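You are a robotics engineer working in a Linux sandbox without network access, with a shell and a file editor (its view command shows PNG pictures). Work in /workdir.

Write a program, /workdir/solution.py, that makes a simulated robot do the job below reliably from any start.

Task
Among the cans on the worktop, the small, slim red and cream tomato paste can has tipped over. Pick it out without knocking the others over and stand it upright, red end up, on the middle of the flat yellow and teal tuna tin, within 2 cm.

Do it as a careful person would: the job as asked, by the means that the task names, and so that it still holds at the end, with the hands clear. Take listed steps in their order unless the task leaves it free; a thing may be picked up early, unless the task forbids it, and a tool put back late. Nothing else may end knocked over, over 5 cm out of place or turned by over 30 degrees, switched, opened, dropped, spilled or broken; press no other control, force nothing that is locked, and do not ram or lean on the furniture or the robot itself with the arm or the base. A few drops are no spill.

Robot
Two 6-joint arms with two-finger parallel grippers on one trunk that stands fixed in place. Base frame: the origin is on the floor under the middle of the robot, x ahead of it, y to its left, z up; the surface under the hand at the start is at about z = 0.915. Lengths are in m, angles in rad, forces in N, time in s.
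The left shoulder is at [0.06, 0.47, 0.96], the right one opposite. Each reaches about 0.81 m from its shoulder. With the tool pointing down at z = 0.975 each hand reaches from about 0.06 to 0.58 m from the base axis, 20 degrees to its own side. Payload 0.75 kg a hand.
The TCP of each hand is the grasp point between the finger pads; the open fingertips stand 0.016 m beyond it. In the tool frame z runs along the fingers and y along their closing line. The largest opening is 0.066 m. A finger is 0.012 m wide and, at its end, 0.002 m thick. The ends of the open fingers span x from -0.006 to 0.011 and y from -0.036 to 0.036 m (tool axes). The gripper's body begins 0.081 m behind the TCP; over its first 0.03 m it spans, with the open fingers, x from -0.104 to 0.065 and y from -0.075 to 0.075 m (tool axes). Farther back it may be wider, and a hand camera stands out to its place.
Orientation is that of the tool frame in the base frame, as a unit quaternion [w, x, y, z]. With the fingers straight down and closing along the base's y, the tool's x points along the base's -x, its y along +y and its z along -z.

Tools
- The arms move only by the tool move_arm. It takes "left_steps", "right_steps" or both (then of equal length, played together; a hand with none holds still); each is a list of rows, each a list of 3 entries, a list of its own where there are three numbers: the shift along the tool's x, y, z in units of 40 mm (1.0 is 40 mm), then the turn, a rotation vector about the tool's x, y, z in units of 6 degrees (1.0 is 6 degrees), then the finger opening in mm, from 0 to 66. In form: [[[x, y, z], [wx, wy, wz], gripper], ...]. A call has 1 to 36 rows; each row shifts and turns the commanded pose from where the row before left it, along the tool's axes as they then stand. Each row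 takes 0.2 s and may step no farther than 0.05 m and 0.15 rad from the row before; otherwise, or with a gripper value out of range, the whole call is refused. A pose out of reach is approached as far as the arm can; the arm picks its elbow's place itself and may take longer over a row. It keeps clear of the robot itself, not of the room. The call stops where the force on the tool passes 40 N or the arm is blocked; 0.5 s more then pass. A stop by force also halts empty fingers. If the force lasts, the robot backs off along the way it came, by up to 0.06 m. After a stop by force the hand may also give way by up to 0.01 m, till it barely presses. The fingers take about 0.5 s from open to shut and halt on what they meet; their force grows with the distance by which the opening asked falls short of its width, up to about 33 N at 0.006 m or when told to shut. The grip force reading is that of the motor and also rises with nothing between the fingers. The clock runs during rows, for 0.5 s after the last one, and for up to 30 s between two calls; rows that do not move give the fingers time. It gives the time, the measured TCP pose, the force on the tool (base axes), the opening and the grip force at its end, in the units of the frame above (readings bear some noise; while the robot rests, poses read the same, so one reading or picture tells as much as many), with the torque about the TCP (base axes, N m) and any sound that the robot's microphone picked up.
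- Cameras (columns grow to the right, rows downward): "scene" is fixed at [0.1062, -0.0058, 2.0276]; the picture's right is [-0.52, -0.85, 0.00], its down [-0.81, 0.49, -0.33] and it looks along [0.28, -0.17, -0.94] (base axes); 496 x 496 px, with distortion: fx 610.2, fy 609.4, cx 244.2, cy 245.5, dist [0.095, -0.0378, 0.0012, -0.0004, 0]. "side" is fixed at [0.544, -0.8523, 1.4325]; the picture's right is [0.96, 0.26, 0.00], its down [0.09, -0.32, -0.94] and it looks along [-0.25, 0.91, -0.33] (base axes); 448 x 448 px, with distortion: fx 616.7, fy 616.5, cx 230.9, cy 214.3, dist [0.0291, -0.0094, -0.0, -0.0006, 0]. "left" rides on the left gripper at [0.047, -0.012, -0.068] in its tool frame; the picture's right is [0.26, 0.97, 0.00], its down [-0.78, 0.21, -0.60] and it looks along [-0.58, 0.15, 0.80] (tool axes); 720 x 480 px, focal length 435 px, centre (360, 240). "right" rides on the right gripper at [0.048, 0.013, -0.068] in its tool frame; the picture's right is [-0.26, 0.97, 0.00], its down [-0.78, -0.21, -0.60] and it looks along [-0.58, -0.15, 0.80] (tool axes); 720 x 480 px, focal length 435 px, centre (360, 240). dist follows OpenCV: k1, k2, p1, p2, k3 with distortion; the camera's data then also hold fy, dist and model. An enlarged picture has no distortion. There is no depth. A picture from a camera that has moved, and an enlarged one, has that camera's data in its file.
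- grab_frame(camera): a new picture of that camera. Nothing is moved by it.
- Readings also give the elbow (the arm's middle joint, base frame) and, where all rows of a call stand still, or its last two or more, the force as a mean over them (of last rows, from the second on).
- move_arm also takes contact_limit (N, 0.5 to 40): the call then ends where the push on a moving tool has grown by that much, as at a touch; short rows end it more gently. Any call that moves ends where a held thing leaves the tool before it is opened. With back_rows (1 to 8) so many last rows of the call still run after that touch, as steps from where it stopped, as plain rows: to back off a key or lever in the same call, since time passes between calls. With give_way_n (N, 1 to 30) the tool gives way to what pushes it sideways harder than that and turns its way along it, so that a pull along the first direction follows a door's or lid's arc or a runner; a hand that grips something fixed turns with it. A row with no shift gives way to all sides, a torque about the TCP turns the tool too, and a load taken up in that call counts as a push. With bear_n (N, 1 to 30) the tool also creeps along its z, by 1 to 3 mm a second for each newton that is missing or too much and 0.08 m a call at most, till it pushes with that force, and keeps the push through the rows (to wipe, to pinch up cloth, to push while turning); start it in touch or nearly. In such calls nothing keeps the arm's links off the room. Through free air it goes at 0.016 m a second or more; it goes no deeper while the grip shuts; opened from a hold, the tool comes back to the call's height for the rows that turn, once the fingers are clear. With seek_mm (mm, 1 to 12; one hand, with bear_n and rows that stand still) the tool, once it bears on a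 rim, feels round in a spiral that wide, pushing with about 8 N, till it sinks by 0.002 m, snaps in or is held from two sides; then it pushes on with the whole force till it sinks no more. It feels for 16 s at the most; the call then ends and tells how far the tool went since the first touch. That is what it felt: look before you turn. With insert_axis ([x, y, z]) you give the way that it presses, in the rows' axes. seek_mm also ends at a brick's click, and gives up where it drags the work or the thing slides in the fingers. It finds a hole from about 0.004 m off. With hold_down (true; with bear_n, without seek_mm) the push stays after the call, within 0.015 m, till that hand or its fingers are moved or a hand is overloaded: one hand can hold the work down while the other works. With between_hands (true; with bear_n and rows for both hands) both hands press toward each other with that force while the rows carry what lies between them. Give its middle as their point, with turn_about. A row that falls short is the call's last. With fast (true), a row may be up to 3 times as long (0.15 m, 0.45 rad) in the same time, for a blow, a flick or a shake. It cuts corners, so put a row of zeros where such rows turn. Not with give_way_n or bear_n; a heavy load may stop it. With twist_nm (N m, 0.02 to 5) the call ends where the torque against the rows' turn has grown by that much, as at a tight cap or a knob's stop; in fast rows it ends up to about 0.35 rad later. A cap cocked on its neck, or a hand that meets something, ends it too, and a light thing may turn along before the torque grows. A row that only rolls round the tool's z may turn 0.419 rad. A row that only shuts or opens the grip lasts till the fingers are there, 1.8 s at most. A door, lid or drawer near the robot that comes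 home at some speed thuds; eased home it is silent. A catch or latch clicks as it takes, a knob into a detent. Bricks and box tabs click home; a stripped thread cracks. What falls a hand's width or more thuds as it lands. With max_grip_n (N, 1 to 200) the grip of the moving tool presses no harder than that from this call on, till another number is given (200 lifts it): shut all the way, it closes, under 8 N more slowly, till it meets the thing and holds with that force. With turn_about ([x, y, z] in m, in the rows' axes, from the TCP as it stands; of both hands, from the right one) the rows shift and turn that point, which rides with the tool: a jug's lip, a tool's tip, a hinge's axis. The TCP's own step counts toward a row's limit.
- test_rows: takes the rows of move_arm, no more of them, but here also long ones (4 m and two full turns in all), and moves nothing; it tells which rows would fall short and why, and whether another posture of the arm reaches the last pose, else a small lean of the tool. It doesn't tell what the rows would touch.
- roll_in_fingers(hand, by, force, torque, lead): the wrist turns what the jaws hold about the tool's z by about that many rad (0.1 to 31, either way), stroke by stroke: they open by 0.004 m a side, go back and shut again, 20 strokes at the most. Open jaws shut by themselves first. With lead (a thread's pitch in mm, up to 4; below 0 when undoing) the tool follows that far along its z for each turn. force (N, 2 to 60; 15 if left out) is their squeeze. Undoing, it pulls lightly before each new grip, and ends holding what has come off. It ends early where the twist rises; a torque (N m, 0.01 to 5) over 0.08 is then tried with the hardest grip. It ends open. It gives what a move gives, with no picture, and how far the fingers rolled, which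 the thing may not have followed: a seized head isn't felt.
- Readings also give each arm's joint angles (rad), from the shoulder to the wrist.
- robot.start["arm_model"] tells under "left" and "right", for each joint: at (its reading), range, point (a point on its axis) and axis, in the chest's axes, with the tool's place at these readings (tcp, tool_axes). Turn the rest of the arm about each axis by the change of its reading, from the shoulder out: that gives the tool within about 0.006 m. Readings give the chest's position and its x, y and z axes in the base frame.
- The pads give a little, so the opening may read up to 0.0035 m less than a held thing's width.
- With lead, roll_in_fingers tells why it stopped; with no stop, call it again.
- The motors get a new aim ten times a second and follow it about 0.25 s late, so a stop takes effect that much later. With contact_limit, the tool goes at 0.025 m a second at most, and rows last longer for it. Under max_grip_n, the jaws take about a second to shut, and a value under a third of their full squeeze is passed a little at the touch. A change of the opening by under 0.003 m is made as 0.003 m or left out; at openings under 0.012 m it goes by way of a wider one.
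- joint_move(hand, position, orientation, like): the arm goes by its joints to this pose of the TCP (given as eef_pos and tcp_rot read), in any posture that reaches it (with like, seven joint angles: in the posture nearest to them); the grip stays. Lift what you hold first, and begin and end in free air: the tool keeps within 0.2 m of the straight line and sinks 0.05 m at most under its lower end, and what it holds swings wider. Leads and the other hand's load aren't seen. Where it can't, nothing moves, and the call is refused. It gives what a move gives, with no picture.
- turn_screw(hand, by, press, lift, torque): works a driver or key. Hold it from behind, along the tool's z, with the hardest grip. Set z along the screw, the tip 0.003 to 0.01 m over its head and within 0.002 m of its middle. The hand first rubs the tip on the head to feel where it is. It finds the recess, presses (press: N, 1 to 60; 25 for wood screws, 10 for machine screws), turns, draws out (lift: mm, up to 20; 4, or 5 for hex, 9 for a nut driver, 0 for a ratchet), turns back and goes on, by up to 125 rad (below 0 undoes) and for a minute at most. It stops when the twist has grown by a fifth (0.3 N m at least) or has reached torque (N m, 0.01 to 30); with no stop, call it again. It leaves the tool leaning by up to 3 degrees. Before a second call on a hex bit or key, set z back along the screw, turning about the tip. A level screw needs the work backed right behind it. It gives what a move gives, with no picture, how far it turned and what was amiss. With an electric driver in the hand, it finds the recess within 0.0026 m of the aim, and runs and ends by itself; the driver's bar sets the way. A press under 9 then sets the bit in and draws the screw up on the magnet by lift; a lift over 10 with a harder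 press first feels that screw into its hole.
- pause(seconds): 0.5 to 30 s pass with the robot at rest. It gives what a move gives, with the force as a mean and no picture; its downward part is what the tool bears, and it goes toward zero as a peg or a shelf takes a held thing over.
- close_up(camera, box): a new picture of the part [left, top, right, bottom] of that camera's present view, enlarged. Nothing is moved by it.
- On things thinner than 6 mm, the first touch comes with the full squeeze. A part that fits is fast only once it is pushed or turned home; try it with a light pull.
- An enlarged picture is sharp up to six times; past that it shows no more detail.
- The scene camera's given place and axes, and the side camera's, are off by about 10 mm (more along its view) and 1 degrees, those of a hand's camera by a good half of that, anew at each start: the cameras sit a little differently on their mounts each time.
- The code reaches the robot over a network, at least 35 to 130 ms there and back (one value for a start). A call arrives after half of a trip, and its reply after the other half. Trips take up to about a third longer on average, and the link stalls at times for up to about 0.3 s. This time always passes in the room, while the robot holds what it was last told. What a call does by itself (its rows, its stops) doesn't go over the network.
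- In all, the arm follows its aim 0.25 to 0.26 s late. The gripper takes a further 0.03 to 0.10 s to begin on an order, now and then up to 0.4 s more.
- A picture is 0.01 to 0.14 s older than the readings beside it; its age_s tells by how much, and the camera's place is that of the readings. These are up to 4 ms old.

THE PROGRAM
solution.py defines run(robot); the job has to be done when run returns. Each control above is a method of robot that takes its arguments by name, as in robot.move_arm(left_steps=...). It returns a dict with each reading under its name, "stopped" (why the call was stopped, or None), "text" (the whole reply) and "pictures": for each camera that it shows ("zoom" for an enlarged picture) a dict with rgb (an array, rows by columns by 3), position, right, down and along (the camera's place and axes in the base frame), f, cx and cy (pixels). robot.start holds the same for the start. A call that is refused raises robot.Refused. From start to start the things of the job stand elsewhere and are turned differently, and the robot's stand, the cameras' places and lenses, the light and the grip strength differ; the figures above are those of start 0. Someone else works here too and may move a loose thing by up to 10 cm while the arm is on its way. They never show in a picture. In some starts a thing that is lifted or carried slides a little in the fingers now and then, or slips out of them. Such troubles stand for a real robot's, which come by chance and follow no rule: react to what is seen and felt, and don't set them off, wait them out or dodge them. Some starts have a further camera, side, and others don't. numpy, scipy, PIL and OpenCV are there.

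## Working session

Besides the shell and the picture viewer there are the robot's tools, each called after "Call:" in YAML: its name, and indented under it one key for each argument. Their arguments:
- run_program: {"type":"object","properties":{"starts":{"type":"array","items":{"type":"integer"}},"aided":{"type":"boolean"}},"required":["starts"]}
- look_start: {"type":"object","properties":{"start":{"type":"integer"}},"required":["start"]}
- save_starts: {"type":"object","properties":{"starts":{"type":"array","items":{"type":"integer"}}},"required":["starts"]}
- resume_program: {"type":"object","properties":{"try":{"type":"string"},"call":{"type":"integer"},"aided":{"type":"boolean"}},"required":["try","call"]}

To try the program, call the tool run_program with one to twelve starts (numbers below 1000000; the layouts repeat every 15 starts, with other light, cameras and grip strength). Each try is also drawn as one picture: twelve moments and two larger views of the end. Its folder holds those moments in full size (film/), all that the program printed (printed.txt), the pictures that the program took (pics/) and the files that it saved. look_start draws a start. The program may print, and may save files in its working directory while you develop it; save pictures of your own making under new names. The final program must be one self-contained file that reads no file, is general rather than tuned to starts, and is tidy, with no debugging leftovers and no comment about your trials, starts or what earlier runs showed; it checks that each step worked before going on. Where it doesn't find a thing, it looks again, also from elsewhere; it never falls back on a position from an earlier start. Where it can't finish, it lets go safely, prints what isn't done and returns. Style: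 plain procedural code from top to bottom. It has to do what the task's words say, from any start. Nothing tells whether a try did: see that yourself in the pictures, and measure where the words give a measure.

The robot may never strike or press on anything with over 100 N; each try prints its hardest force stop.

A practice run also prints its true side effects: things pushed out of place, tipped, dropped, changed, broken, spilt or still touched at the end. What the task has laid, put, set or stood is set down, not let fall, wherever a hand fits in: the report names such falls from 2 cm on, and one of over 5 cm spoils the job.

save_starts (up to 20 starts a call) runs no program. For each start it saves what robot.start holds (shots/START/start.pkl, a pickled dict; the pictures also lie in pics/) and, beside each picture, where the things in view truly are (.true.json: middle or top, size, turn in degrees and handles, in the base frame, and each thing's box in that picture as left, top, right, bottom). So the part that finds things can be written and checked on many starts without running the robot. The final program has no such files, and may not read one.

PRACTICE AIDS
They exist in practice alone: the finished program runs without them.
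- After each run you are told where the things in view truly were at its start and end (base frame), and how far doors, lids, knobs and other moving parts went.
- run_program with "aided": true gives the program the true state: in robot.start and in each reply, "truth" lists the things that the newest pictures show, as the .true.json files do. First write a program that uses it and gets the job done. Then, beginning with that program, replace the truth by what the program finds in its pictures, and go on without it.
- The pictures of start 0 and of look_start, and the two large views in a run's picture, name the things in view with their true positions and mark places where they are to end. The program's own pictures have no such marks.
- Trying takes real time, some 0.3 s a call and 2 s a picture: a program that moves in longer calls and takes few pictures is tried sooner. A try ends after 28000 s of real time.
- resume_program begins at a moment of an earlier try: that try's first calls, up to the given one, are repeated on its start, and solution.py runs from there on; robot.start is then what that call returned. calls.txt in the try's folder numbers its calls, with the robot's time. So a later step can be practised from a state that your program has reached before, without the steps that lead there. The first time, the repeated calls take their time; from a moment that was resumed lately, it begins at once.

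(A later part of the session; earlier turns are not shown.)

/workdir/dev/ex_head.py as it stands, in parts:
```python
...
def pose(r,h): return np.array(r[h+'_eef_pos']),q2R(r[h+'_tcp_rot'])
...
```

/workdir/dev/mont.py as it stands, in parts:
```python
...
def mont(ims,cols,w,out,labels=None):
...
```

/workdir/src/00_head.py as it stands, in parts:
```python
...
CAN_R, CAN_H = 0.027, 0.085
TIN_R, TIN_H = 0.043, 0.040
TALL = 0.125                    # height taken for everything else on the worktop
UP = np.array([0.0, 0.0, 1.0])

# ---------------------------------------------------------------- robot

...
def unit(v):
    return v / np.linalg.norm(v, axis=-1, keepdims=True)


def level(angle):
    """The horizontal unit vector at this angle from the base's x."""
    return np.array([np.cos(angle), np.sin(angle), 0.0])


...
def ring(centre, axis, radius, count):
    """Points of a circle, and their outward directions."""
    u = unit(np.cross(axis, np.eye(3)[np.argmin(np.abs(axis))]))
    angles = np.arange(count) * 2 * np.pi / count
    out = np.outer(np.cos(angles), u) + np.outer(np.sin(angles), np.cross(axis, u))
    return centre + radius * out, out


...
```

View /workdir/pics/m.png

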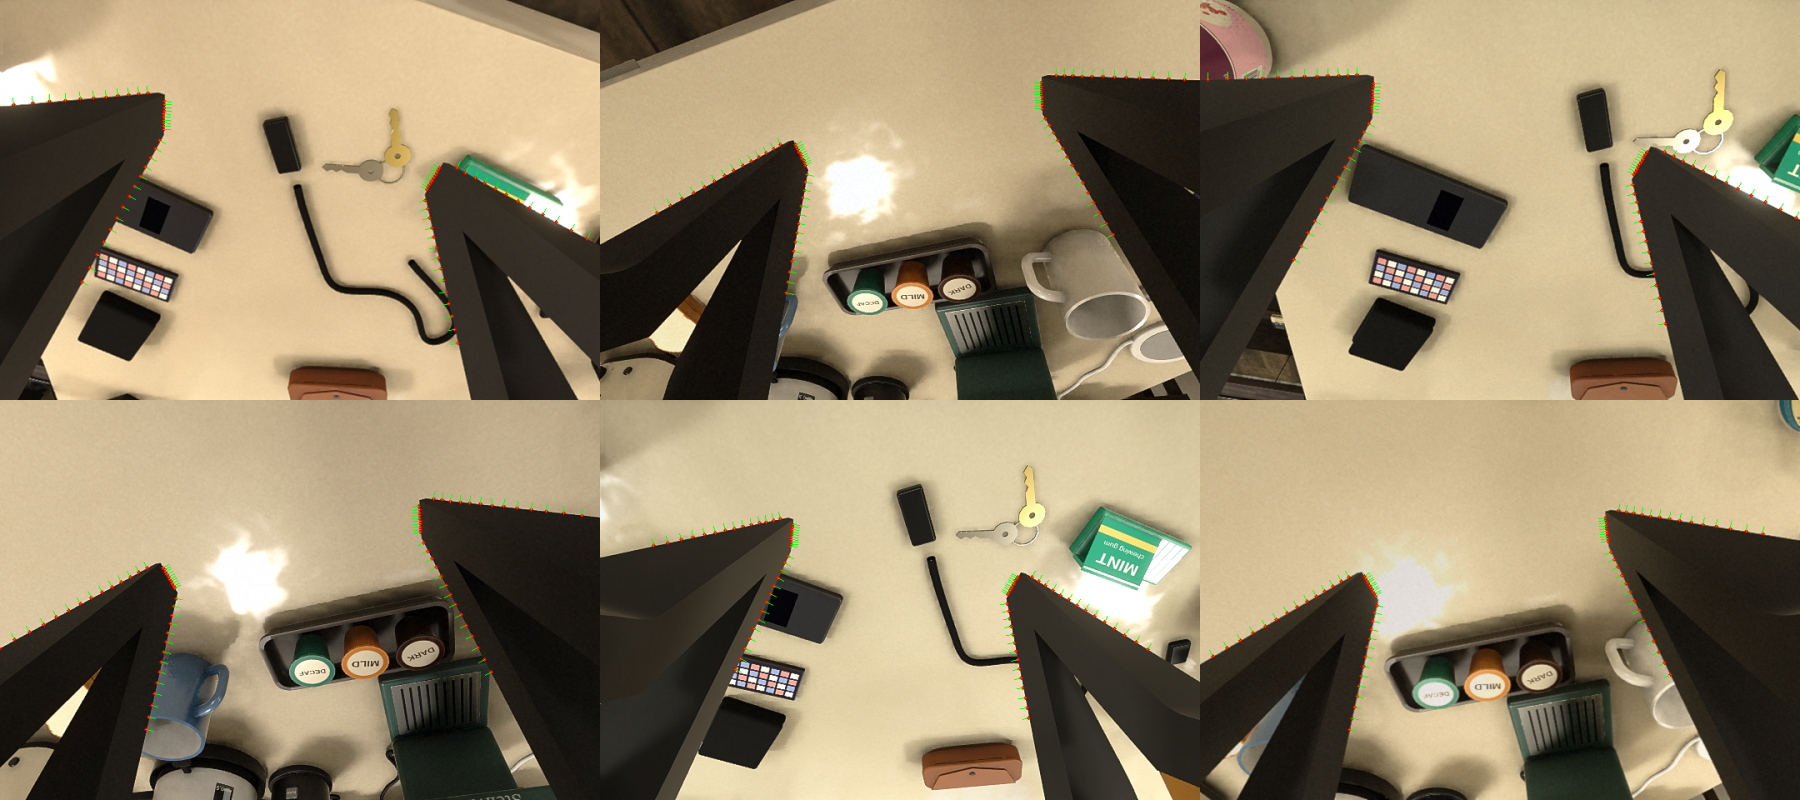

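```bash
cd /workdir
python3 - <<'EOF'
import pickle,numpy as np
np.set_printoptions(precision=4,suppress=True)
Q,C=pickle.load(open('dev/fing2.pkl','rb'))
print(Q); print(np.median(C[::2],0),np.median(C[1::2],0)); print(1.48*np.median(np.abs(C-np.median(C,0)),0))
ok=np.abs(C[:,3:]).max(1)<0.04; print(ok.sum(), C[ok].mean(0), C[ok].std(0), np.abs(C[ok]).max(0))
EOF
cat > dev/data.py <<'EOF'
import pickle,glob,json,numpy as np,cv2
def logs(pat='runs/00[78]_start*'):
    out=[]
    for d in sorted(glob.glob('/workdir/'+pat)):
        try: L=pickle.load(open(d+'/log.pkl','rb'))
        except FileNotFoundError: continue
        for e in L: e['start']=int(d.split('start')[-1]); e['run']=d; out.append(e)
    return out
def fake_zoom(pic,P,half):
    d=np.array(P)-pic['position']; z=d@pic['along']; n=496
    u=pic['cx']+pic['f']*d@pic['right']/z; v=pic['cy']+pic['f']*d@pic['down']/z
    w=min(pic['f']*half/z,n/2); u=np.clip(u,w,n-w); v=np.clip(v,w,n-w); k=n/2/w
    new=dict(pic); new['f']=pic['f']*k; new['cx']=(pic['cx']-(u-w))*k; new['cy']=(pic['cy']-(v-w))*k
    K=np.array([[pic['f'],0,pic['cx']-.5],[0,pic['fy'],pic['cy']-.5],[0,0,1]]); K2=np.array([[new['f'],0,new['cx']-.5],[0,new['f'],new['cy']-.5],[0,0,1]])
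    m=cv2.initUndistortRectifyMap(K,pic['dist'],None,K2,(n,n),cv2.CV_32FC1); new['rgb']=cv2.remap(pic['rgb'],m[0],m[1],cv2.INTER_CUBIC,borderMode=cv2.BORDER_REPLICATE)
    for k in('dist','fy','model'): new.pop(k)
    return new
def shots(rng=range(40)):
    out=[]
    for i in rng:
        s=pickle.load(open(f'/workdir/shots/{i}/start.pkl','rb'))
        T=json.load(open(glob.glob(f'/workdir/shots/{i}/pics/*scene.true.json')[0]))
        T=T if isinstance(T,list) else list(T.values())[0]
        out.append(dict(tag='0survey',start=i,s=s,pic=fake_zoom(s['pictures']['scene'],[0.42,-0.03,0.94],0.40),truth={t['name']:t for t in T}))
    return out
EOF
python3 - <<'EOF'
import sys; sys.path.insert(0,'dev')
from data import *; from mont import mont
S=shots(range(15,39))
mont([e['pic']['rgb'][:,:,::-1].copy() for e in S],6,330,'pics/m.png',[e['start'] for e in S])
for e in logs():
    if e['tag'] in('0zcan','0near','1over'):
        im=e['pic']['rgb'].astype(float).reshape(-1,3); r=(im[:,0]-im[:,1:].max(1))/(im[:,0]+10); m=r>0.3
        if m.sum()>50: print(e['start'],e['tag'],np.median(im[m],0),np.percentile(r[m],[5,20,50,90]).round(2),np.percentile(((im[:,1]-im[:,2])/(im[:,0]+10))[m],[5,50,95]).round(2))
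EOF
```

```text
[[ 0.0139  0.05   -0.02  ]
 [ 0.0063  0.0351  0.0161]
 [ 0.0063  0.0329  0.0161]
 [-0.0034  0.0329  0.0161]
 [-0.0159  0.0362 -0.02  ]]
[-0.0013 -0.0003 -0.0003  0.0001  0.0012 -0.0001] [-0.0024  0.0001  0.0007 -0.0002  0.0009  0.0001]
[0.0051 0.0028 0.0072 0.0052 0.0053 0.0056]
76 [-0.002  -0.0007  0.0003  0.0009  0.0006  0.0005] [0.0044 0.0035 0.0058 0.0057 0.0054 0.006 ] [0.0113 0.0115 0.0196 0.0157 0.0154 0.0146]Traceback (most recent call last):
  File "<stdin>", line 3, in <module>
  File "/workdir/dev/data.py", line 24, in shots
    out.append(dict(tag='0survey',start=i,s=s,pic=fake_zoom(s['pictures']['scene'],[0.42,-0.03,0.94],0.40),truth={t['name']:t for t in T}))
                                                                                                                                       ^
TypeError: 'float' object is not iterable
```

View /workdir/pics/m.png

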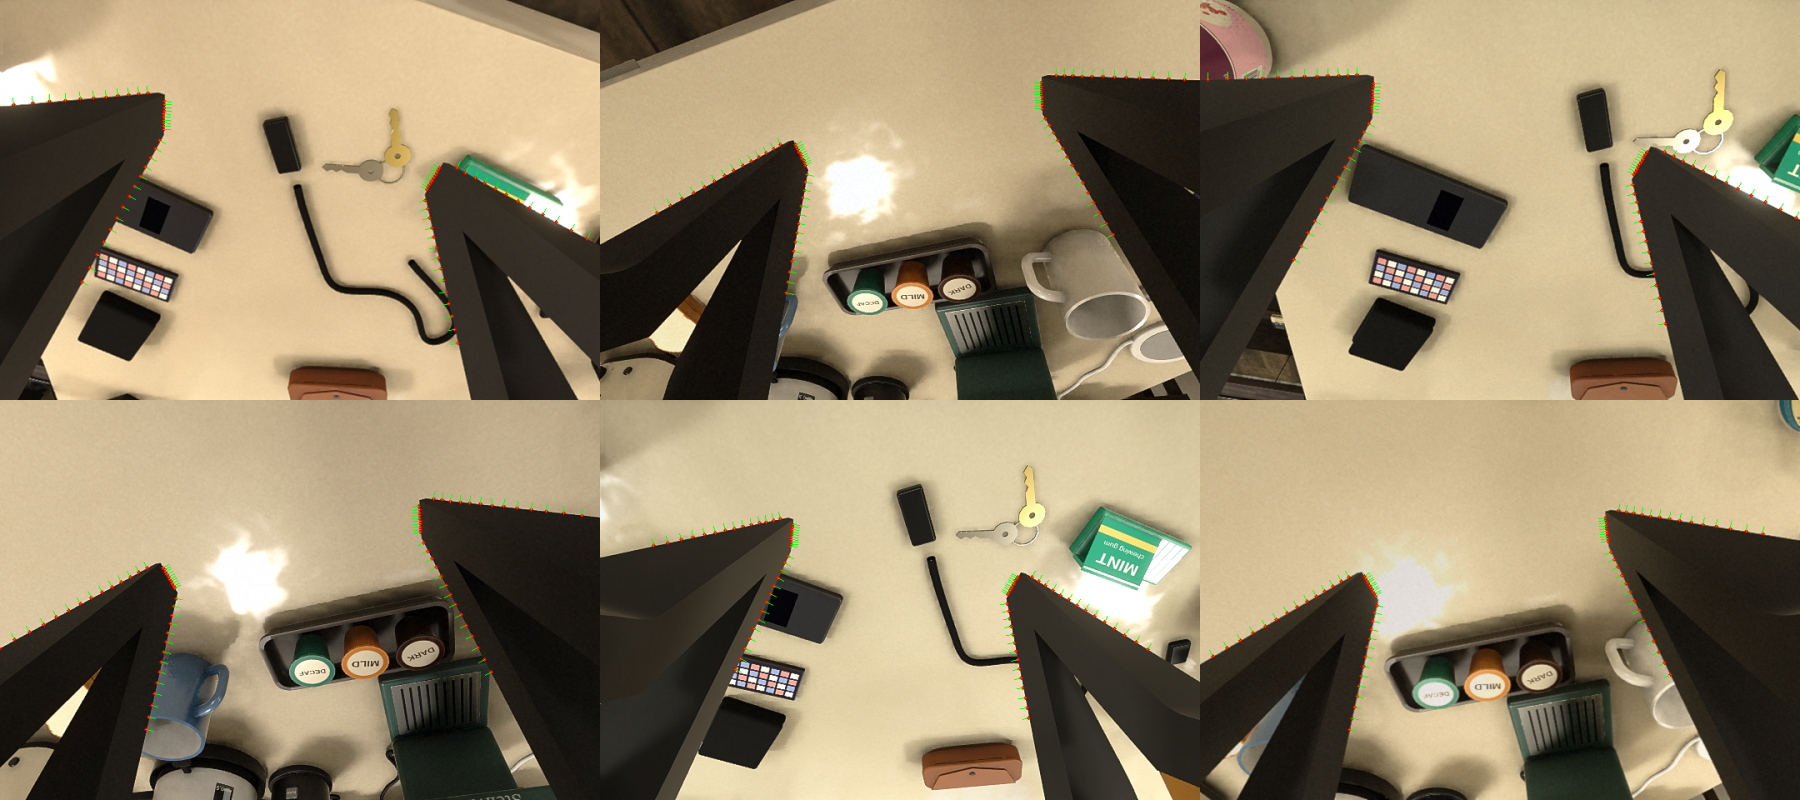

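```bash
cd /workdir && head -c 400 shots/3/pics/*scene.true.json; echo; sed -i "s/T=T if isinstance(T,list) else list(T.values())\[0\]/T=[v for v in T.values() if isinstance(v,list) and v and isinstance(v[0],dict)][0]/" dev/data.py
python3 - <<'EOF'
import sys; sys.path.insert(0,'dev')
from data import *; from mont import mont
S=shots(range(15,39))
mont([e['pic']['rgb'][:,:,::-1].copy() for e in S],6,330,'pics/m.png',[e['start'] for e in S])
for e in logs():
    if e['tag'] in('0zcan','0near','1over'):
        im=e['pic']['rgb'].astype(float).reshape(-1,3); r=(im[:,0]-im[:,1:].max(1))/(im[:,0]+10); m=r>0.3
        if m.sum()>50: print(e['start'],e['tag'],np.median(im[m],0),np.percentile(r[m],[5,20,50,90]).round(2),np.percentile(((im[:,1]-im[:,2])/(im[:,0]+10))[m],[5,50,95]).round(2))
EOF
```

```text
{"time_s": 0.0, "things": [{"name": "tomato paste can", "centre": [0.43, 0.056, 0.942], "size": [0.054, 0.054, 0.085], "yaw": -90.0, "tilt": 90, "foot_top_z": [0.911, 0.973], "box": [220, 227, 240, 259]}, {"name": "tuna can", "centre": [0.341, -0.05, 0.935], "size": [0.086, 0.086, 0.04], "yaw": 106.0, "tilt": 0, "foot_top_z": [0.915, 0.955], "box": [252, 253, 281, 283]}, {"name": "buckle", "centre
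1 0zcan [161.  45.  35.] [0.38 0.55 0.67 0.73] [0.04 0.06 0.09]
1 0near [199.  55.  41.] [0.37 0.64 0.7  0.74] [0.05 0.07 0.11]
1 1over [129.  61.  27.] [0.31 0.32 0.42 0.67] [0.03 0.08 0.47]
0 0zcan [191.5  51.   36. ] [0.38 0.58 0.68 0.74] [0.06 0.08 0.14]
0 0near [224.  64.  47.] [0.37 0.63 0.7  0.75] [0.06 0.07 0.12]
10 0zcan [199.  53.  40.] [0.4  0.57 0.7  0.73] [0.05 0.06 0.1 ]
10 0near [174.  47.  36.] [0.35 0.6  0.7  0.74] [0.04 0.06 0.09]
10 1over [61. 11.  7.] [0.33 0.46 0.68 0.75] [0.02 0.07 0.16]
11 0zcan [198.  60.  44.] [0.38 0.56 0.66 0.71] [0.07 0.08 0.12]
11 0near [147.  43.  31.] [0.34 0.58 0.67 0.72] [0.06 0.07 0.12]
11 1over [113.  26.  14.] [0.31 0.44 0.71 0.75] [0.07 0.09 0.52]
14 0zcan [202.  60.  44.] [0.38 0.62 0.67 0.71] [0.07 0.08 0.12]
14 0near [189.  52.  36.] [0.36 0.64 0.7  0.73] [0.06 0.08 0.12]
14 1over [90. 18.  9.] [0.35 0.65 0.72 0.76] [0.05 0.09 0.18]
2 0zcan [205.  69.  53.] [0.38 0.52 0.62 0.69] [0.06 0.07 0.1 ]
2 0near [205.  63.  47.] [0.39 0.62 0.67 0.72] [0.06 0.07 0.11]
2 1over [80. 49. 21.] [0.31 0.32 0.34 0.38] [0.   0.28 0.35]
3 0zcan [199.  59.  42.] [0.41 0.55 0.66 0.72] [0.07 0.09 0.12]
3 0near [168.  44.  30.] [0.32 0.43 0.68 0.73] [0.07 0.08 0.15]
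3 1over [67. 10.  5.] [0.32 0.44 0.7  0.77] [0.04 0.07 0.19]
4 0zcan [192.  48.  34.] [0.38 0.62 0.7  0.75] [0.06 0.07 0.13]
4 0near [185.  50.  36.] [0.32 0.55 0.69 0.74] [0.06 0.08 0.12]
4 1over [98. 19. 10.] [0.35 0.63 0.73 0.76] [0.05 0.08 0.17]
5 0zcan [231.  75.  58.] [0.37 0.54 0.64 0.69] [0.06 0.07 0.09]
5 0near [164.  45.  32.] [0.36 0.6  0.71 0.75] [0.06 0.07 0.11]
5 1over [157.  58.  25.] [0.31 0.33 0.51 0.75] [0.06 0.12 0.48]
6 0zcan [176.  42.  27.] [0.39 0.63 0.72 0.76] [0.06 0.07 0.13]
6 0near [171.  47.  35.] [0.38 0.63 0.7  0.74] [0.05 0.06 0.1 ]
6 1over [71. 12.  7.] [0.33 0.51 0.71 0.77] [0.   0.07 0.17]
9 0zcan [168.  42.  30.] [0.38 0.55 0.7  0.73] [0.06 0.07 0.11]
9 0near [152.  38.  26.] [0.31 0.43 0.7  0.76] [0.06 0.07 0.13]
9 1over [139.  88.  18.] [0.31 0.33 0.34 0.36] [0.28 0.47 0.5 ]
```

View /workdir/pics/m.png

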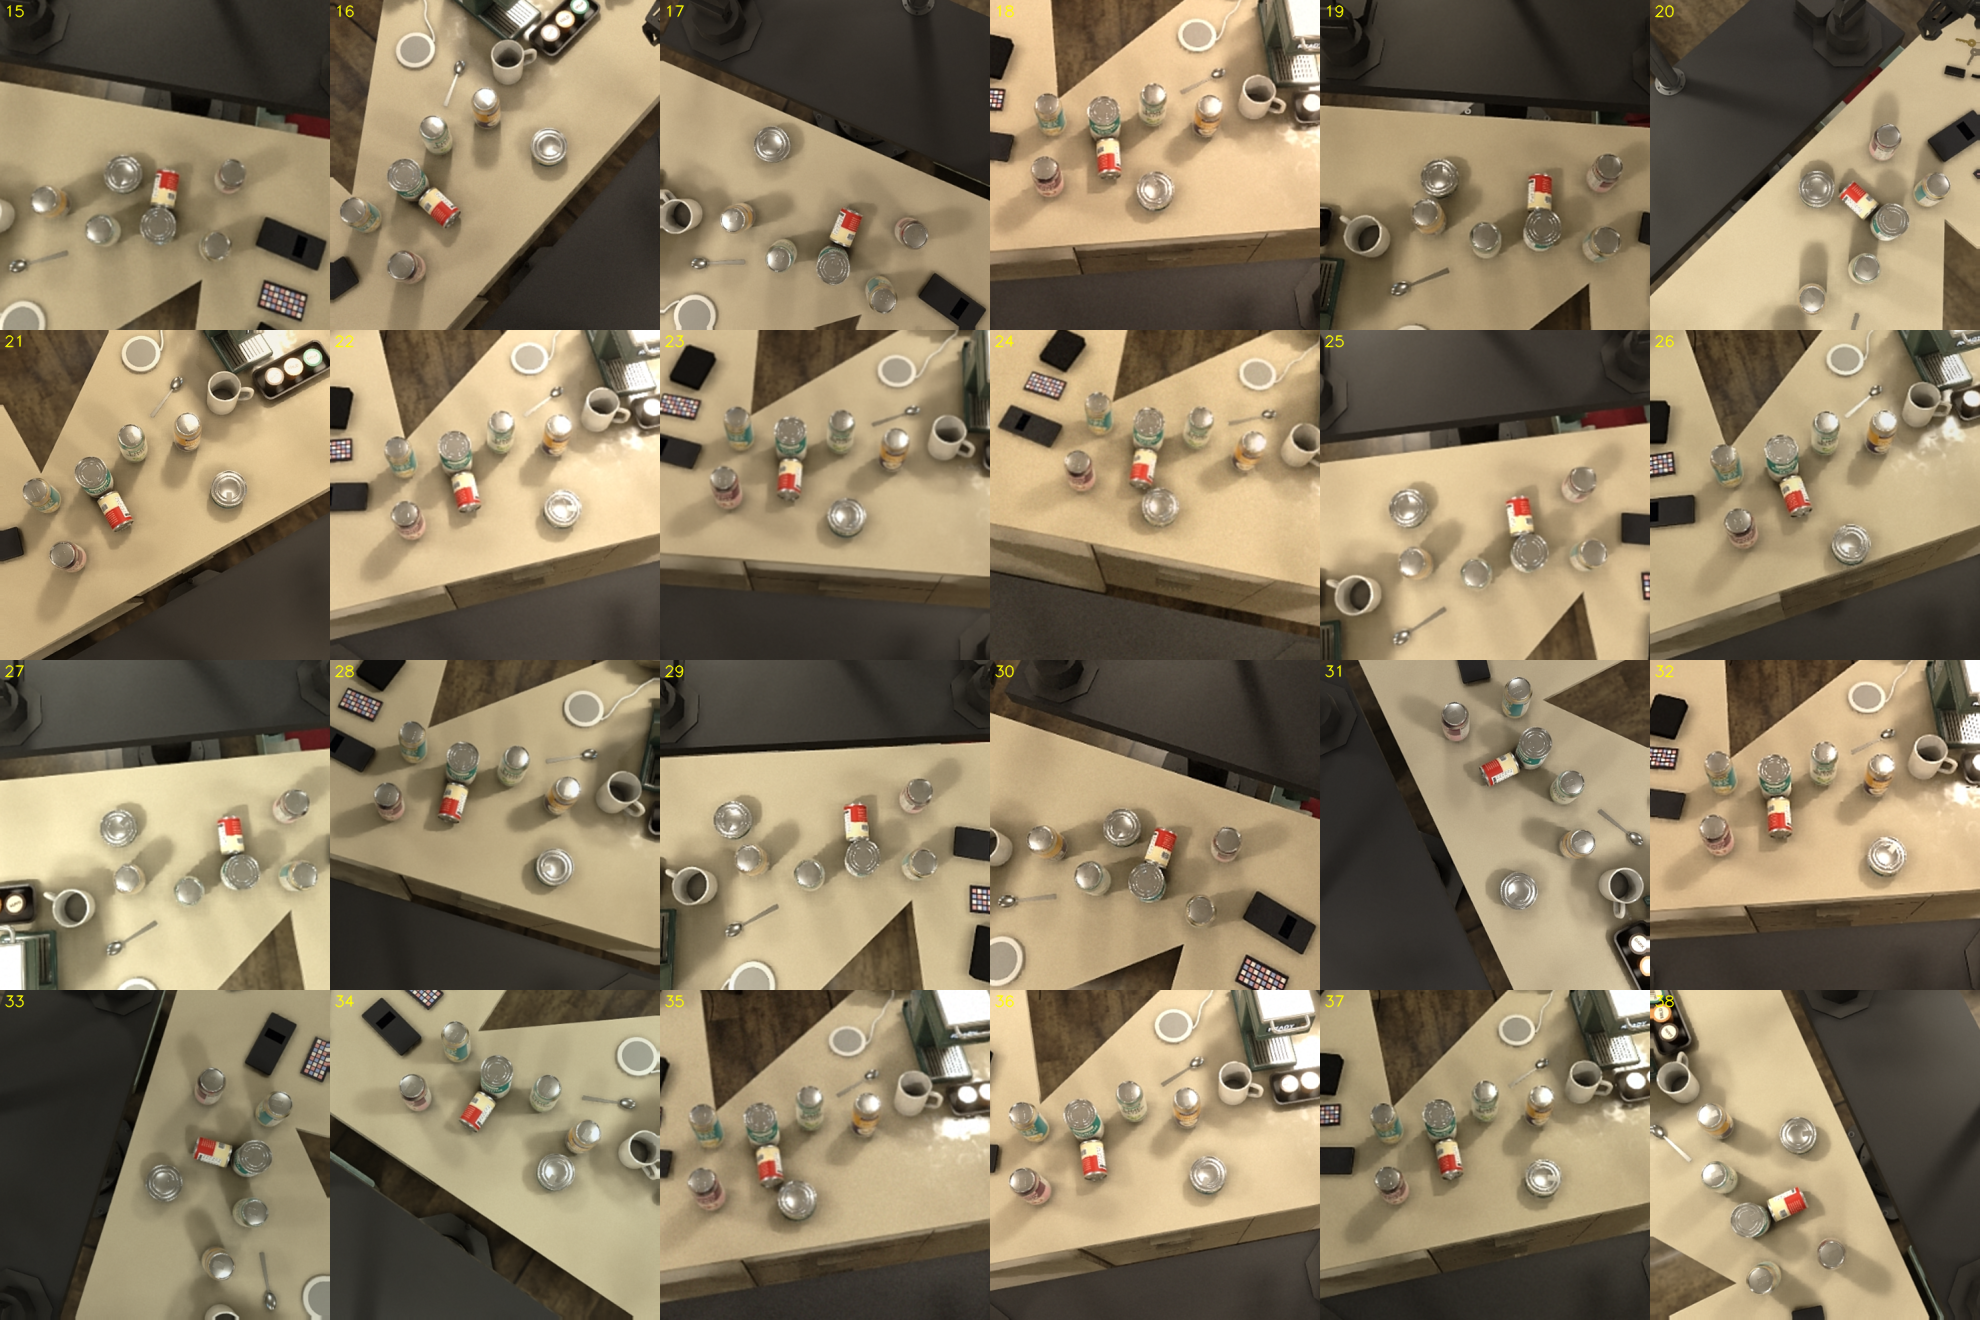

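```bash
cd /workdir && python3 - <<'EOF'
import sys; sys.path.insert(0,'dev')
from data import *; from mont import mont
L=logs()
E=[e for e in L if (e['tag'][1:]=='zcan' and e['tag'][0]!='0') or (e['tag'][1:]=='ztin' and e['truth']['tomato paste can']['centre'][2]>0.98)]
print(len(E))
mont([e['pic']['rgb'][60:436,60:436,::-1].copy() for e in E],8,240,'pics/m.png',[f"{e['start']} {e['tag']} t{e['truth']['tomato paste can']['tilt']}" for e in E])
EOF
```

```text
26
```

View /workdir/pics/m.png

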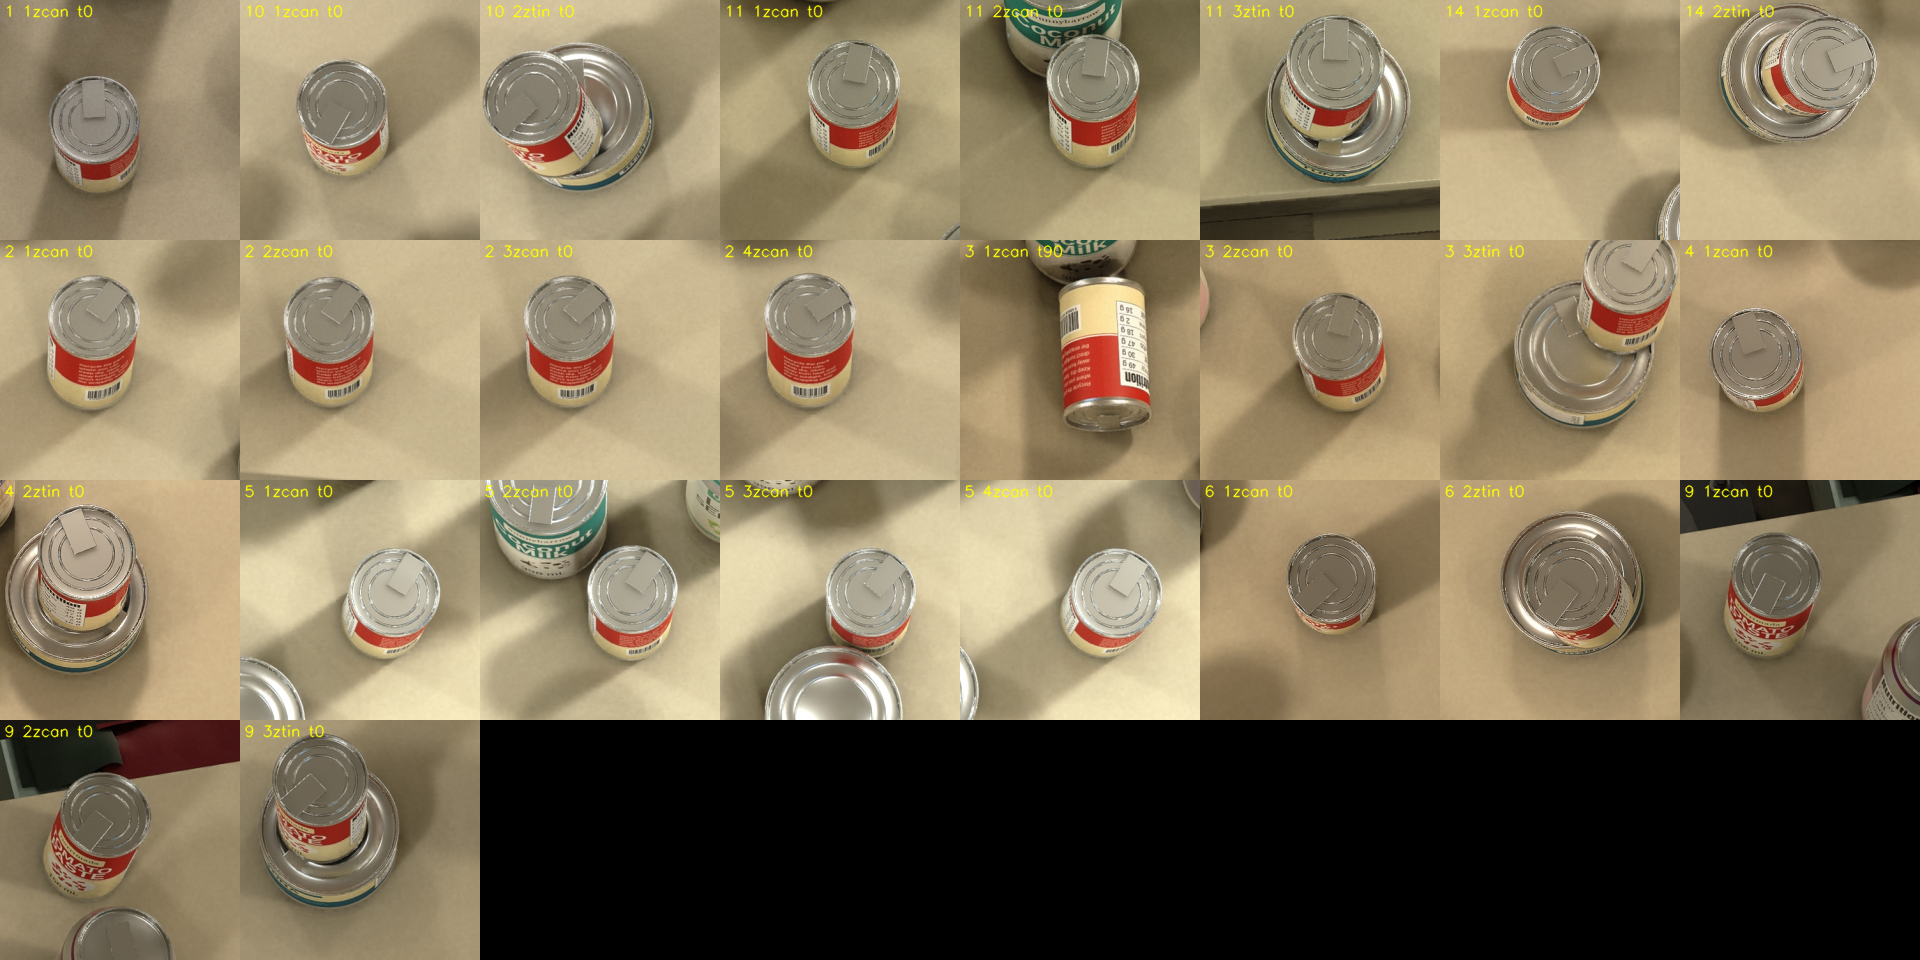

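```bash
cd /workdir && cat > src/20_see.py <<'EOF'
# ---------------------------------------------------------------- seeing: pictures and fits

def camera_axes(picture):
    return np.array([picture["right"], picture["down"], picture["along"]])


def to_pixels(picture, seen):
    """Pixels of points that are given in the camera's own frame."""
    return seen[..., :2] / np.maximum(seen[..., 2:], 0.005) * picture["f"] + [picture["cx"] - 0.5, picture["cy"] - 0.5]


def project(picture, points):
    return to_pixels(picture, (points - picture["position"]) @ camera_axes(picture).T)


def at_height(picture, points, height):
    """Points moved along their lines of sight to this height."""
    sight = points - picture["position"]
    return picture["position"] + sight * (height - picture["position"][2]) / sight[..., 2:]


def sample(image, pixels):
    """An image's values at pixels; zero outside it."""
    rows = np.clip(pixels, -9, 9999).astype(np.float32).reshape(len(pixels), -1, 2)
    values = cv2.remap(image, rows, None, cv2.INTER_LINEAR, borderValue=0)
    return values.reshape(pixels.shape[:-1] + image.shape[2:])


def blurred(image, sigma):
    return cv2.GaussianBlur(image.astype(np.float32), (0, 0), sigma)


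def red_map(picture):
    """1 where the picture has the red of the can's label, 0 elsewhere."""
    r, g, b = cv2.split(blurred(picture["rgb"], 0.7))
    redness = (r - np.maximum(g, b) - np.abs(g - b - 0.07 * r)) / (r + 8)
    return np.clip((redness - 0.28) / 0.22, 0, 1)


def edge_map(picture, sigma, hidden=None):
    """Per pixel: the edges' doubled direction, scaled by their clearness, and whether it is in view."""
    image = blurred(np.log(picture["rgb"] + 25.0), 0.8)
    dx, dy = (cv2.Sobel(image, cv2.CV_32F, *order, scale=1 / 8) for order in ((1, 0), (0, 1)))
    xx, yy, xy = (blurred(np.mean(a * b, axis=2), sigma) for a, b in ((dx, dx), (dy, dy), (dx, dy)))
    strength = xx + yy
    in_view = np.ones_like(xx) if hidden is None else 1 - hidden.astype(np.float32)
    scale = in_view / (strength + blurred(strength, 2 * sigma + 1) + 0.012 ** 2)
    return np.dstack([(xx - yy) * scale, 2 * xy * scale, in_view])


def skin(picture, centres, axes, radii, heights, shares):
    """Pixels of points on cylinders. Shares from -1 to 1 go round the side in view, 1 to 3 round the back."""
    frame = camera_axes(picture).T
    centres, axes = (centres - picture["position"]) @ frame, np.broadcast_to(axes, centres.shape) @ frame
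    front = np.sum(centres * axes, axis=1, keepdims=True) * axes - centres + 1e-9
    half = np.arccos(np.minimum(radii / np.linalg.norm(front, axis=1, keepdims=True), 1))
    angles = np.where(shares <= 1, shares * half, half + (shares - 1) * (np.pi - half))
    parts = np.stack(np.broadcast_arrays(radii * np.cos(angles), radii * np.sin(angles), heights), axis=-1)
    return to_pixels(picture, centres[:, None] + parts @ np.stack([unit(front), np.cross(axes, unit(front)), axes], 1))


def outline_score(picture, edges, centres, axes, radius, length, count=24):
    """How well edges back the rims, sides, label line and lid beads of a tin can at these poses."""
    run = np.linspace(-1, 1, count)
    curves = [(1, 1, run), (1, -1, run), (1, LABEL_LINE, run), (1, run, -1), (1, run, 1)]
    on_lid = [(1, 1, run + 2)] + [(bead, 1, 2 * run + 1) for bead in LID_BEADS]
    radii, heights, shares = np.array([np.broadcast_arrays(*curve) for curve in curves + on_lid]).transpose(1, 0, 2)
    rise = np.sum((picture["position"] - centres) * axes, axis=1)[:, None, None] / (length / 2)
    lid = np.arange(len(radii))[:, None] >= len(curves)
    heights = np.where(lid, np.sign(rise), heights).reshape(len(centres), -1)
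    pixels = skin(picture, centres, axes, radius * radii.ravel(), heights * length / 2, shares.ravel())
    pixels = pixels.reshape(len(centres), -1, count, 2)
    dx, dy = np.moveaxis(np.gradient(pixels, axis=2), -1, 0)
    span = np.hypot(dx, dy) + 1e-6
    a, b, in_view = np.moveaxis(sample(edges, pixels), -1, 0)
    weight = span * np.where(lid, np.abs(rise) > 1, 1)
    backed = np.sum(weight * (a * (dy ** 2 - dx ** 2) - b * 2 * dx * dy) / span ** 2, axis=(1, 2))
    return 2 * backed / np.sum(weight * (0.85 * in_view + 0.15), axis=(1, 2))


def band_score(picture, red, centres, axes):
    """How well red fills the can's red band at these poses, and ends at its border."""
    (low, high), gap = RED_BAND, 0.002
    across, along = np.sin(np.linspace(-1.4, 1.4, 11)), np.linspace(low + gap, high - gap, 6)
    across = np.arcsin(across * 0.95) / (np.pi / 2)
    inside = [(CAN_R, height, across) for height in along]
    outside = [(CAN_R, height, across) for height in (low - 3 * gap, high + gap)]
    outside += [(CAN_R + gap, np.linspace(low, high, 11), side) for side in (-1, 1)]
    points = np.array([np.broadcast_arrays(*row) for row in inside + outside]).transpose(1, 0, 2).reshape(3, -1)
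    values = sample(red, skin(picture, centres, axes, *points)).reshape(len(centres), -1, 11, 2)
    means = [np.mean(part[..., 0], axis=(1, 2)) / (0.85 * np.mean(part[..., 1], axis=(1, 2)) + 0.15)
             for part in (values[:, :len(inside)], values[:, len(inside):])]
    return means[0] - means[1]


def tin_scorer(picture, sigma, hidden=None):
    edges = edge_map(picture, sigma, hidden)
    return lambda centres, axes: outline_score(picture, edges, centres, axes, TIN_R, TIN_H)


def can_scorer(picture, sigma, hidden=None):
    edges = edge_map(picture, sigma, hidden)
    red = np.dstack([blurred(red_map(picture), sigma) * edges[..., 2], edges[..., 2]])
    return lambda centres, axes: (outline_score(picture, edges, centres, axes, CAN_R, CAN_H)
                                  + band_score(picture, red, centres, axes))


def climb(scores, size, rounds=6, count=240):
    """The best point for a series of ever finer scores, sought round zero by the cross-entropy method."""
    random = np.random.default_rng(0)
    best, mean, spread = np.zeros(size), np.zeros(size), np.eye(size)
    for score in scores:
        for _ in range(rounds):
            tries = np.vstack([best, random.multivariate_normal(mean, spread, count)])
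            values = score(tries) - 0.004 * np.sum(tries ** 2, axis=1)
            elite = tries[np.argsort(-values)[:count // 10]]
            best, steps = elite[0], elite - mean
            mean, spread = elite.mean(axis=0), 0.1 * spread + 0.9 * steps.T @ steps / len(steps)
    return best, score(best[None])[0]


def fit_pose(picture, scorer, guess, aside, depth, tilt, hidden=None):
    """A cylinder's best pose near a guess; the numbers say how far off that may be (m, m, rad)."""
    sight = guess["centre"] - picture["position"]
    frame = np.vstack([ring(0, unit(sight), aside, 4)[0][:2], unit(sight) * depth])
    tips = ring(0, guess["axis"], tilt, 4)[0][:2]

    def poses(tries):
        return guess["centre"] + tries[:, :3] @ frame, unit(guess["axis"] + tries[:, 3:] @ tips)

    coarse = max(0.3 * aside * picture["f"] / np.linalg.norm(sight), 2.0)
    scores = [scorer(picture, sigma, hidden) for sigma in np.geomspace(coarse, 1.2, 4)]
    best, score = climb([lambda tries, score=score: score(*poses(tries)) for score in scores], 5)
    centres, axes = poses(best[None])
    return dict(centre=centres[0], axis=axes[0], score=score)


EOF
python3 - <<'EOF'
s=open('/workdir/src/00_head.py').read()
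s=s.replace('''TALL = 0.125 ''','''RED_BAND = (-0.002, 0.039)      # along the can's axis, from its middle
LABEL_LINE = -0.05              # where a label's two colours meet, as a share of half the height
LID_BEADS = (0.73, 0.50)        # rings pressed into the lids, as shares of the radius
TALL = 0.125 ''')
s=s.replace('''UP = np.array([0.0, 0.0, 1.0])
''','''UP = np.array([0.0, 0.0, 1.0])
MAP_LOW, MAP_HIGH, MAP_CELL = np.array([0.10, -0.50]), np.array([0.80, 0.50]), 0.002
''')
open('/workdir/src/00_head.py','w').write(s)
EOF
cat > dev/lib.py <<'EOF'
import sys,time,glob; sys.path.insert(0,'/workdir/dev')
for f in sorted(glob.glob('/workdir/src/*.py')): exec(compile(open(f).read(),f,'exec'))
from data import *; from mont import mont
np.set_printoptions(precision=4,suppress=True,linewidth=200)
def tpose(t):
    ax=level(np.radians(t['yaw']-90)) if 45<t['tilt']<135 else UP*np.sign(90-t['tilt'])
    return dict(centre=np.array(t['centre']),axis=ax)
def draw(im,pic,pose,R=CAN_R,H=CAN_H,col=(0,255,0),band=True):
    run=np.linspace(-1,1,40); c=pose['centre'][None]; a=pose['axis'][None]
    rise=(pic['position']-pose['centre'])@pose['axis']/(H/2)
    cv=[(R,H/2,run),(R,-H/2,run),(R,run*H/2,1),(R,run*H/2,-1)]+([(R,h,run) for h in RED_BAND] if band else [])
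    if abs(rise)>1: cv+=[(R,np.sign(rise)*H/2,run+2)]+[(R*b,np.sign(rise)*H/2,2*run+1) for b in LID_BEADS]
    for q in cv:
        uv=skin(pic,c,a,*[np.array(x,float) for x in np.broadcast_arrays(*q)])[0]
        cv2.polylines(im,[np.round(np.clip(uv,-5000,5000)*16).astype(np.int32)],False,col,1,cv2.LINE_AA,4)
    return im
def bgr(pic): return pic['rgb'][:,:,::-1].copy()
EOF
cat > dev/t_fit.py <<'EOF'
exec(open('/workdir/dev/lib.py').read())
L=logs(); ims=[];lab=[]
kind=sys.argv[1]
for e in L:
    if e['tag'][1:]!=kind: continue
    t0=time.time(); pic=e['pic']
    if kind=='zcan': g=tpose(e['truth']['tomato paste can']); f=fit_pose(pic,can_scorer,g,0.018,0.02,0.05); im=draw(bgr(pic),pic,f)
    if kind=='ztin': g=tpose(e['truth']['tuna can']); f=fit_pose(pic,tin_scorer,g,0.018,0.02,0.02); im=draw(bgr(pic),pic,f,TIN_R,TIN_H,band=False)
    print(e['start'],e['tag'],'%.2f'%f['score'],f['centre']-g['centre'],at_height(pic,f['centre'],g['centre'][2])-g['centre'],f['axis'],'%.1fs'%(time.time()-t0))
    u,v=project(pic,f['centre']).clip(150,345).astype(int); ims.append(im[v-150:v+150,u-150:u+150]); lab.append(f"{e['start']} {e['tag']} {f['score']:.2f}")
mont(ims,8,250,'pics/m.png',lab)
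EOF
python3 dev/t_fit.py zcan
```

```text
1 0zcan 1.52 [-0.0035  0.019   0.0001] [-0.0035  0.019   0.    ] [-0.9996 -0.0257  0.0103] 0.3s
1 1zcan 1.33 [-0.0023  0.0197  0.0065] [-0.0008  0.019  -0.    ] [-0.0269 -0.0176  0.9995] 0.3s
0 0zcan 1.50 [ 0.0222 -0.0033  0.0035] [ 0.0235 -0.0032  0.    ] [-1.      0.0024 -0.0073] 0.3s
10 0zcan 1.37 [-0.006  -0.0115 -0.0127] [-0.003  -0.0121  0.    ] [-0.9902  0.0104  0.1391] 0.3s
10 1zcan 1.07 [-0.0014 -0.0106  0.0024] [-0.002  -0.0107 -0.    ] [ 0.0314 -0.0015  0.9995] 0.3s
11 0zcan 1.53 [ 0.0028 -0.0078  0.0222] [ 0.0112 -0.0084  0.    ] [-0.9999 -0.0113  0.0126] 0.3s
11 1zcan 1.42 [ 0.0021 -0.0077  0.0261] [ 0.0113 -0.0086 -0.    ] [-0.0341  0.0015  0.9994] 0.3s
11 2zcan 1.45 [-0.0038 -0.0067  0.0396] [ 0.0122 -0.0081 -0.    ] [-0.0403  0.0089  0.9991] 0.3s
14 0zcan 1.44 [ 0.0215  0.0229 -0.0129] [0.019  0.0203 0.    ] [-0.9884  0.0002 -0.1521] 0.3s
14 1zcan 1.47 [ 0.0172  0.023  -0.0048] [ 0.0164  0.0227 -0.    ] [-0.0404 -0.019   0.999 ] 0.3s
2 0zcan 1.48 [0.0051 0.0204 0.0152] [0.0128 0.0222 0.    ] [-0.9999 -0.0158  0.0041] 0.3s
2 1zcan 1.50 [0.0084 0.0204 0.007 ] [ 0.0117  0.0205 -0.    ] [-0.0393  0.0073  0.9992] 0.3s
2 2zcan 1.61 [0.005  0.0194 0.0153] [ 0.011   0.0204 -0.    ] [-0.0409 -0.0121  0.9991] 0.3s
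2 3zcan 1.64 [0.0072 0.0204 0.0106] [ 0.0116  0.021  -0.    ] [-0.0413 -0.009   0.9991] 0.3s
2 4zcan 1.72 [0.0063 0.0208 0.0143] [ 0.013   0.0215 -0.    ] [-0.0468 -0.0148  0.9988] 0.3s
3 0zcan 1.51 [ 0.0043 -0.0145 -0.0021] [ 0.0034 -0.0145  0.    ] [-1.      0.0009  0.0088] 0.3s
3 1zcan 1.49 [ 0.0046 -0.0142 -0.0011] [ 0.0042 -0.0142  0.    ] [-0.9994  0.035   0.0036] 0.3s
3 2zcan 1.53 [ 0.0039 -0.013   0.0004] [ 0.004 -0.013 -0.   ] [-0.0256  0.0049  0.9997] 0.3s
4 0zcan 1.57 [0.0213 0.0204 0.005 ] [0.0222 0.0205 0.    ] [-0.9912 -0.0131 -0.1318] 0.3s
4 1zcan 1.20 [0.0181 0.0192 0.0109] [ 0.0196  0.0186 -0.    ] [-0.0351 -0.0177  0.9992] 0.3s
5 0zcan 1.46 [ 0.0109 -0.019  -0.0317] [ 0.004  -0.0202  0.    ] [-0.9868  0.0044 -0.1617] 0.3s
5 1zcan 1.29 [ 0.     -0.0183 -0.0035] [-0.0007 -0.018  -0.    ] [-0.0219  0.0309  0.9993] 0.3s
5 2zcan 1.50 [-0.0023 -0.0189  0.0104] [ 0.0003 -0.019  -0.    ] [-0.0303  0.0128  0.9995] 0.3s
5 3zcan 1.38 [ 0.0026 -0.018  -0.0115] [ 0.0004 -0.0178 -0.    ] [-0.0291  0.0088  0.9995] 0.3s
5 4zcan 1.28 [-0.0008 -0.0166  0.004 ] [-0.0001 -0.0171 -0.    ] [-0.0294  0.0235  0.9993] 0.3s
6 0zcan 1.72 [-0.0109  0.0036 -0.0055] [-0.0106  0.0032  0.    ] [-0.9996  0.0116  0.0238] 0.3s
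6 1zcan 1.01 [-0.0103  0.0052  0.0081] [-0.0113  0.0049 -0.    ] [ 0.0168 -0.0016  0.9999] 0.3s
9 0zcan 1.38 [-0.0082 -0.021  -0.0003] [-0.0081 -0.021   0.    ] [-0.9992  0.0002  0.0403] 0.3s
9 1zcan 1.30 [-0.0026 -0.021   0.0154] [-0.0078 -0.0188  0.    ] [0.0376 0.0098 0.9992] 0.3s
9 2zcan 1.35 [-0.0001 -0.0221  0.0178] [-0.0064 -0.0178  0.    ] [0.038  0.0034 0.9993] 0.3s
```

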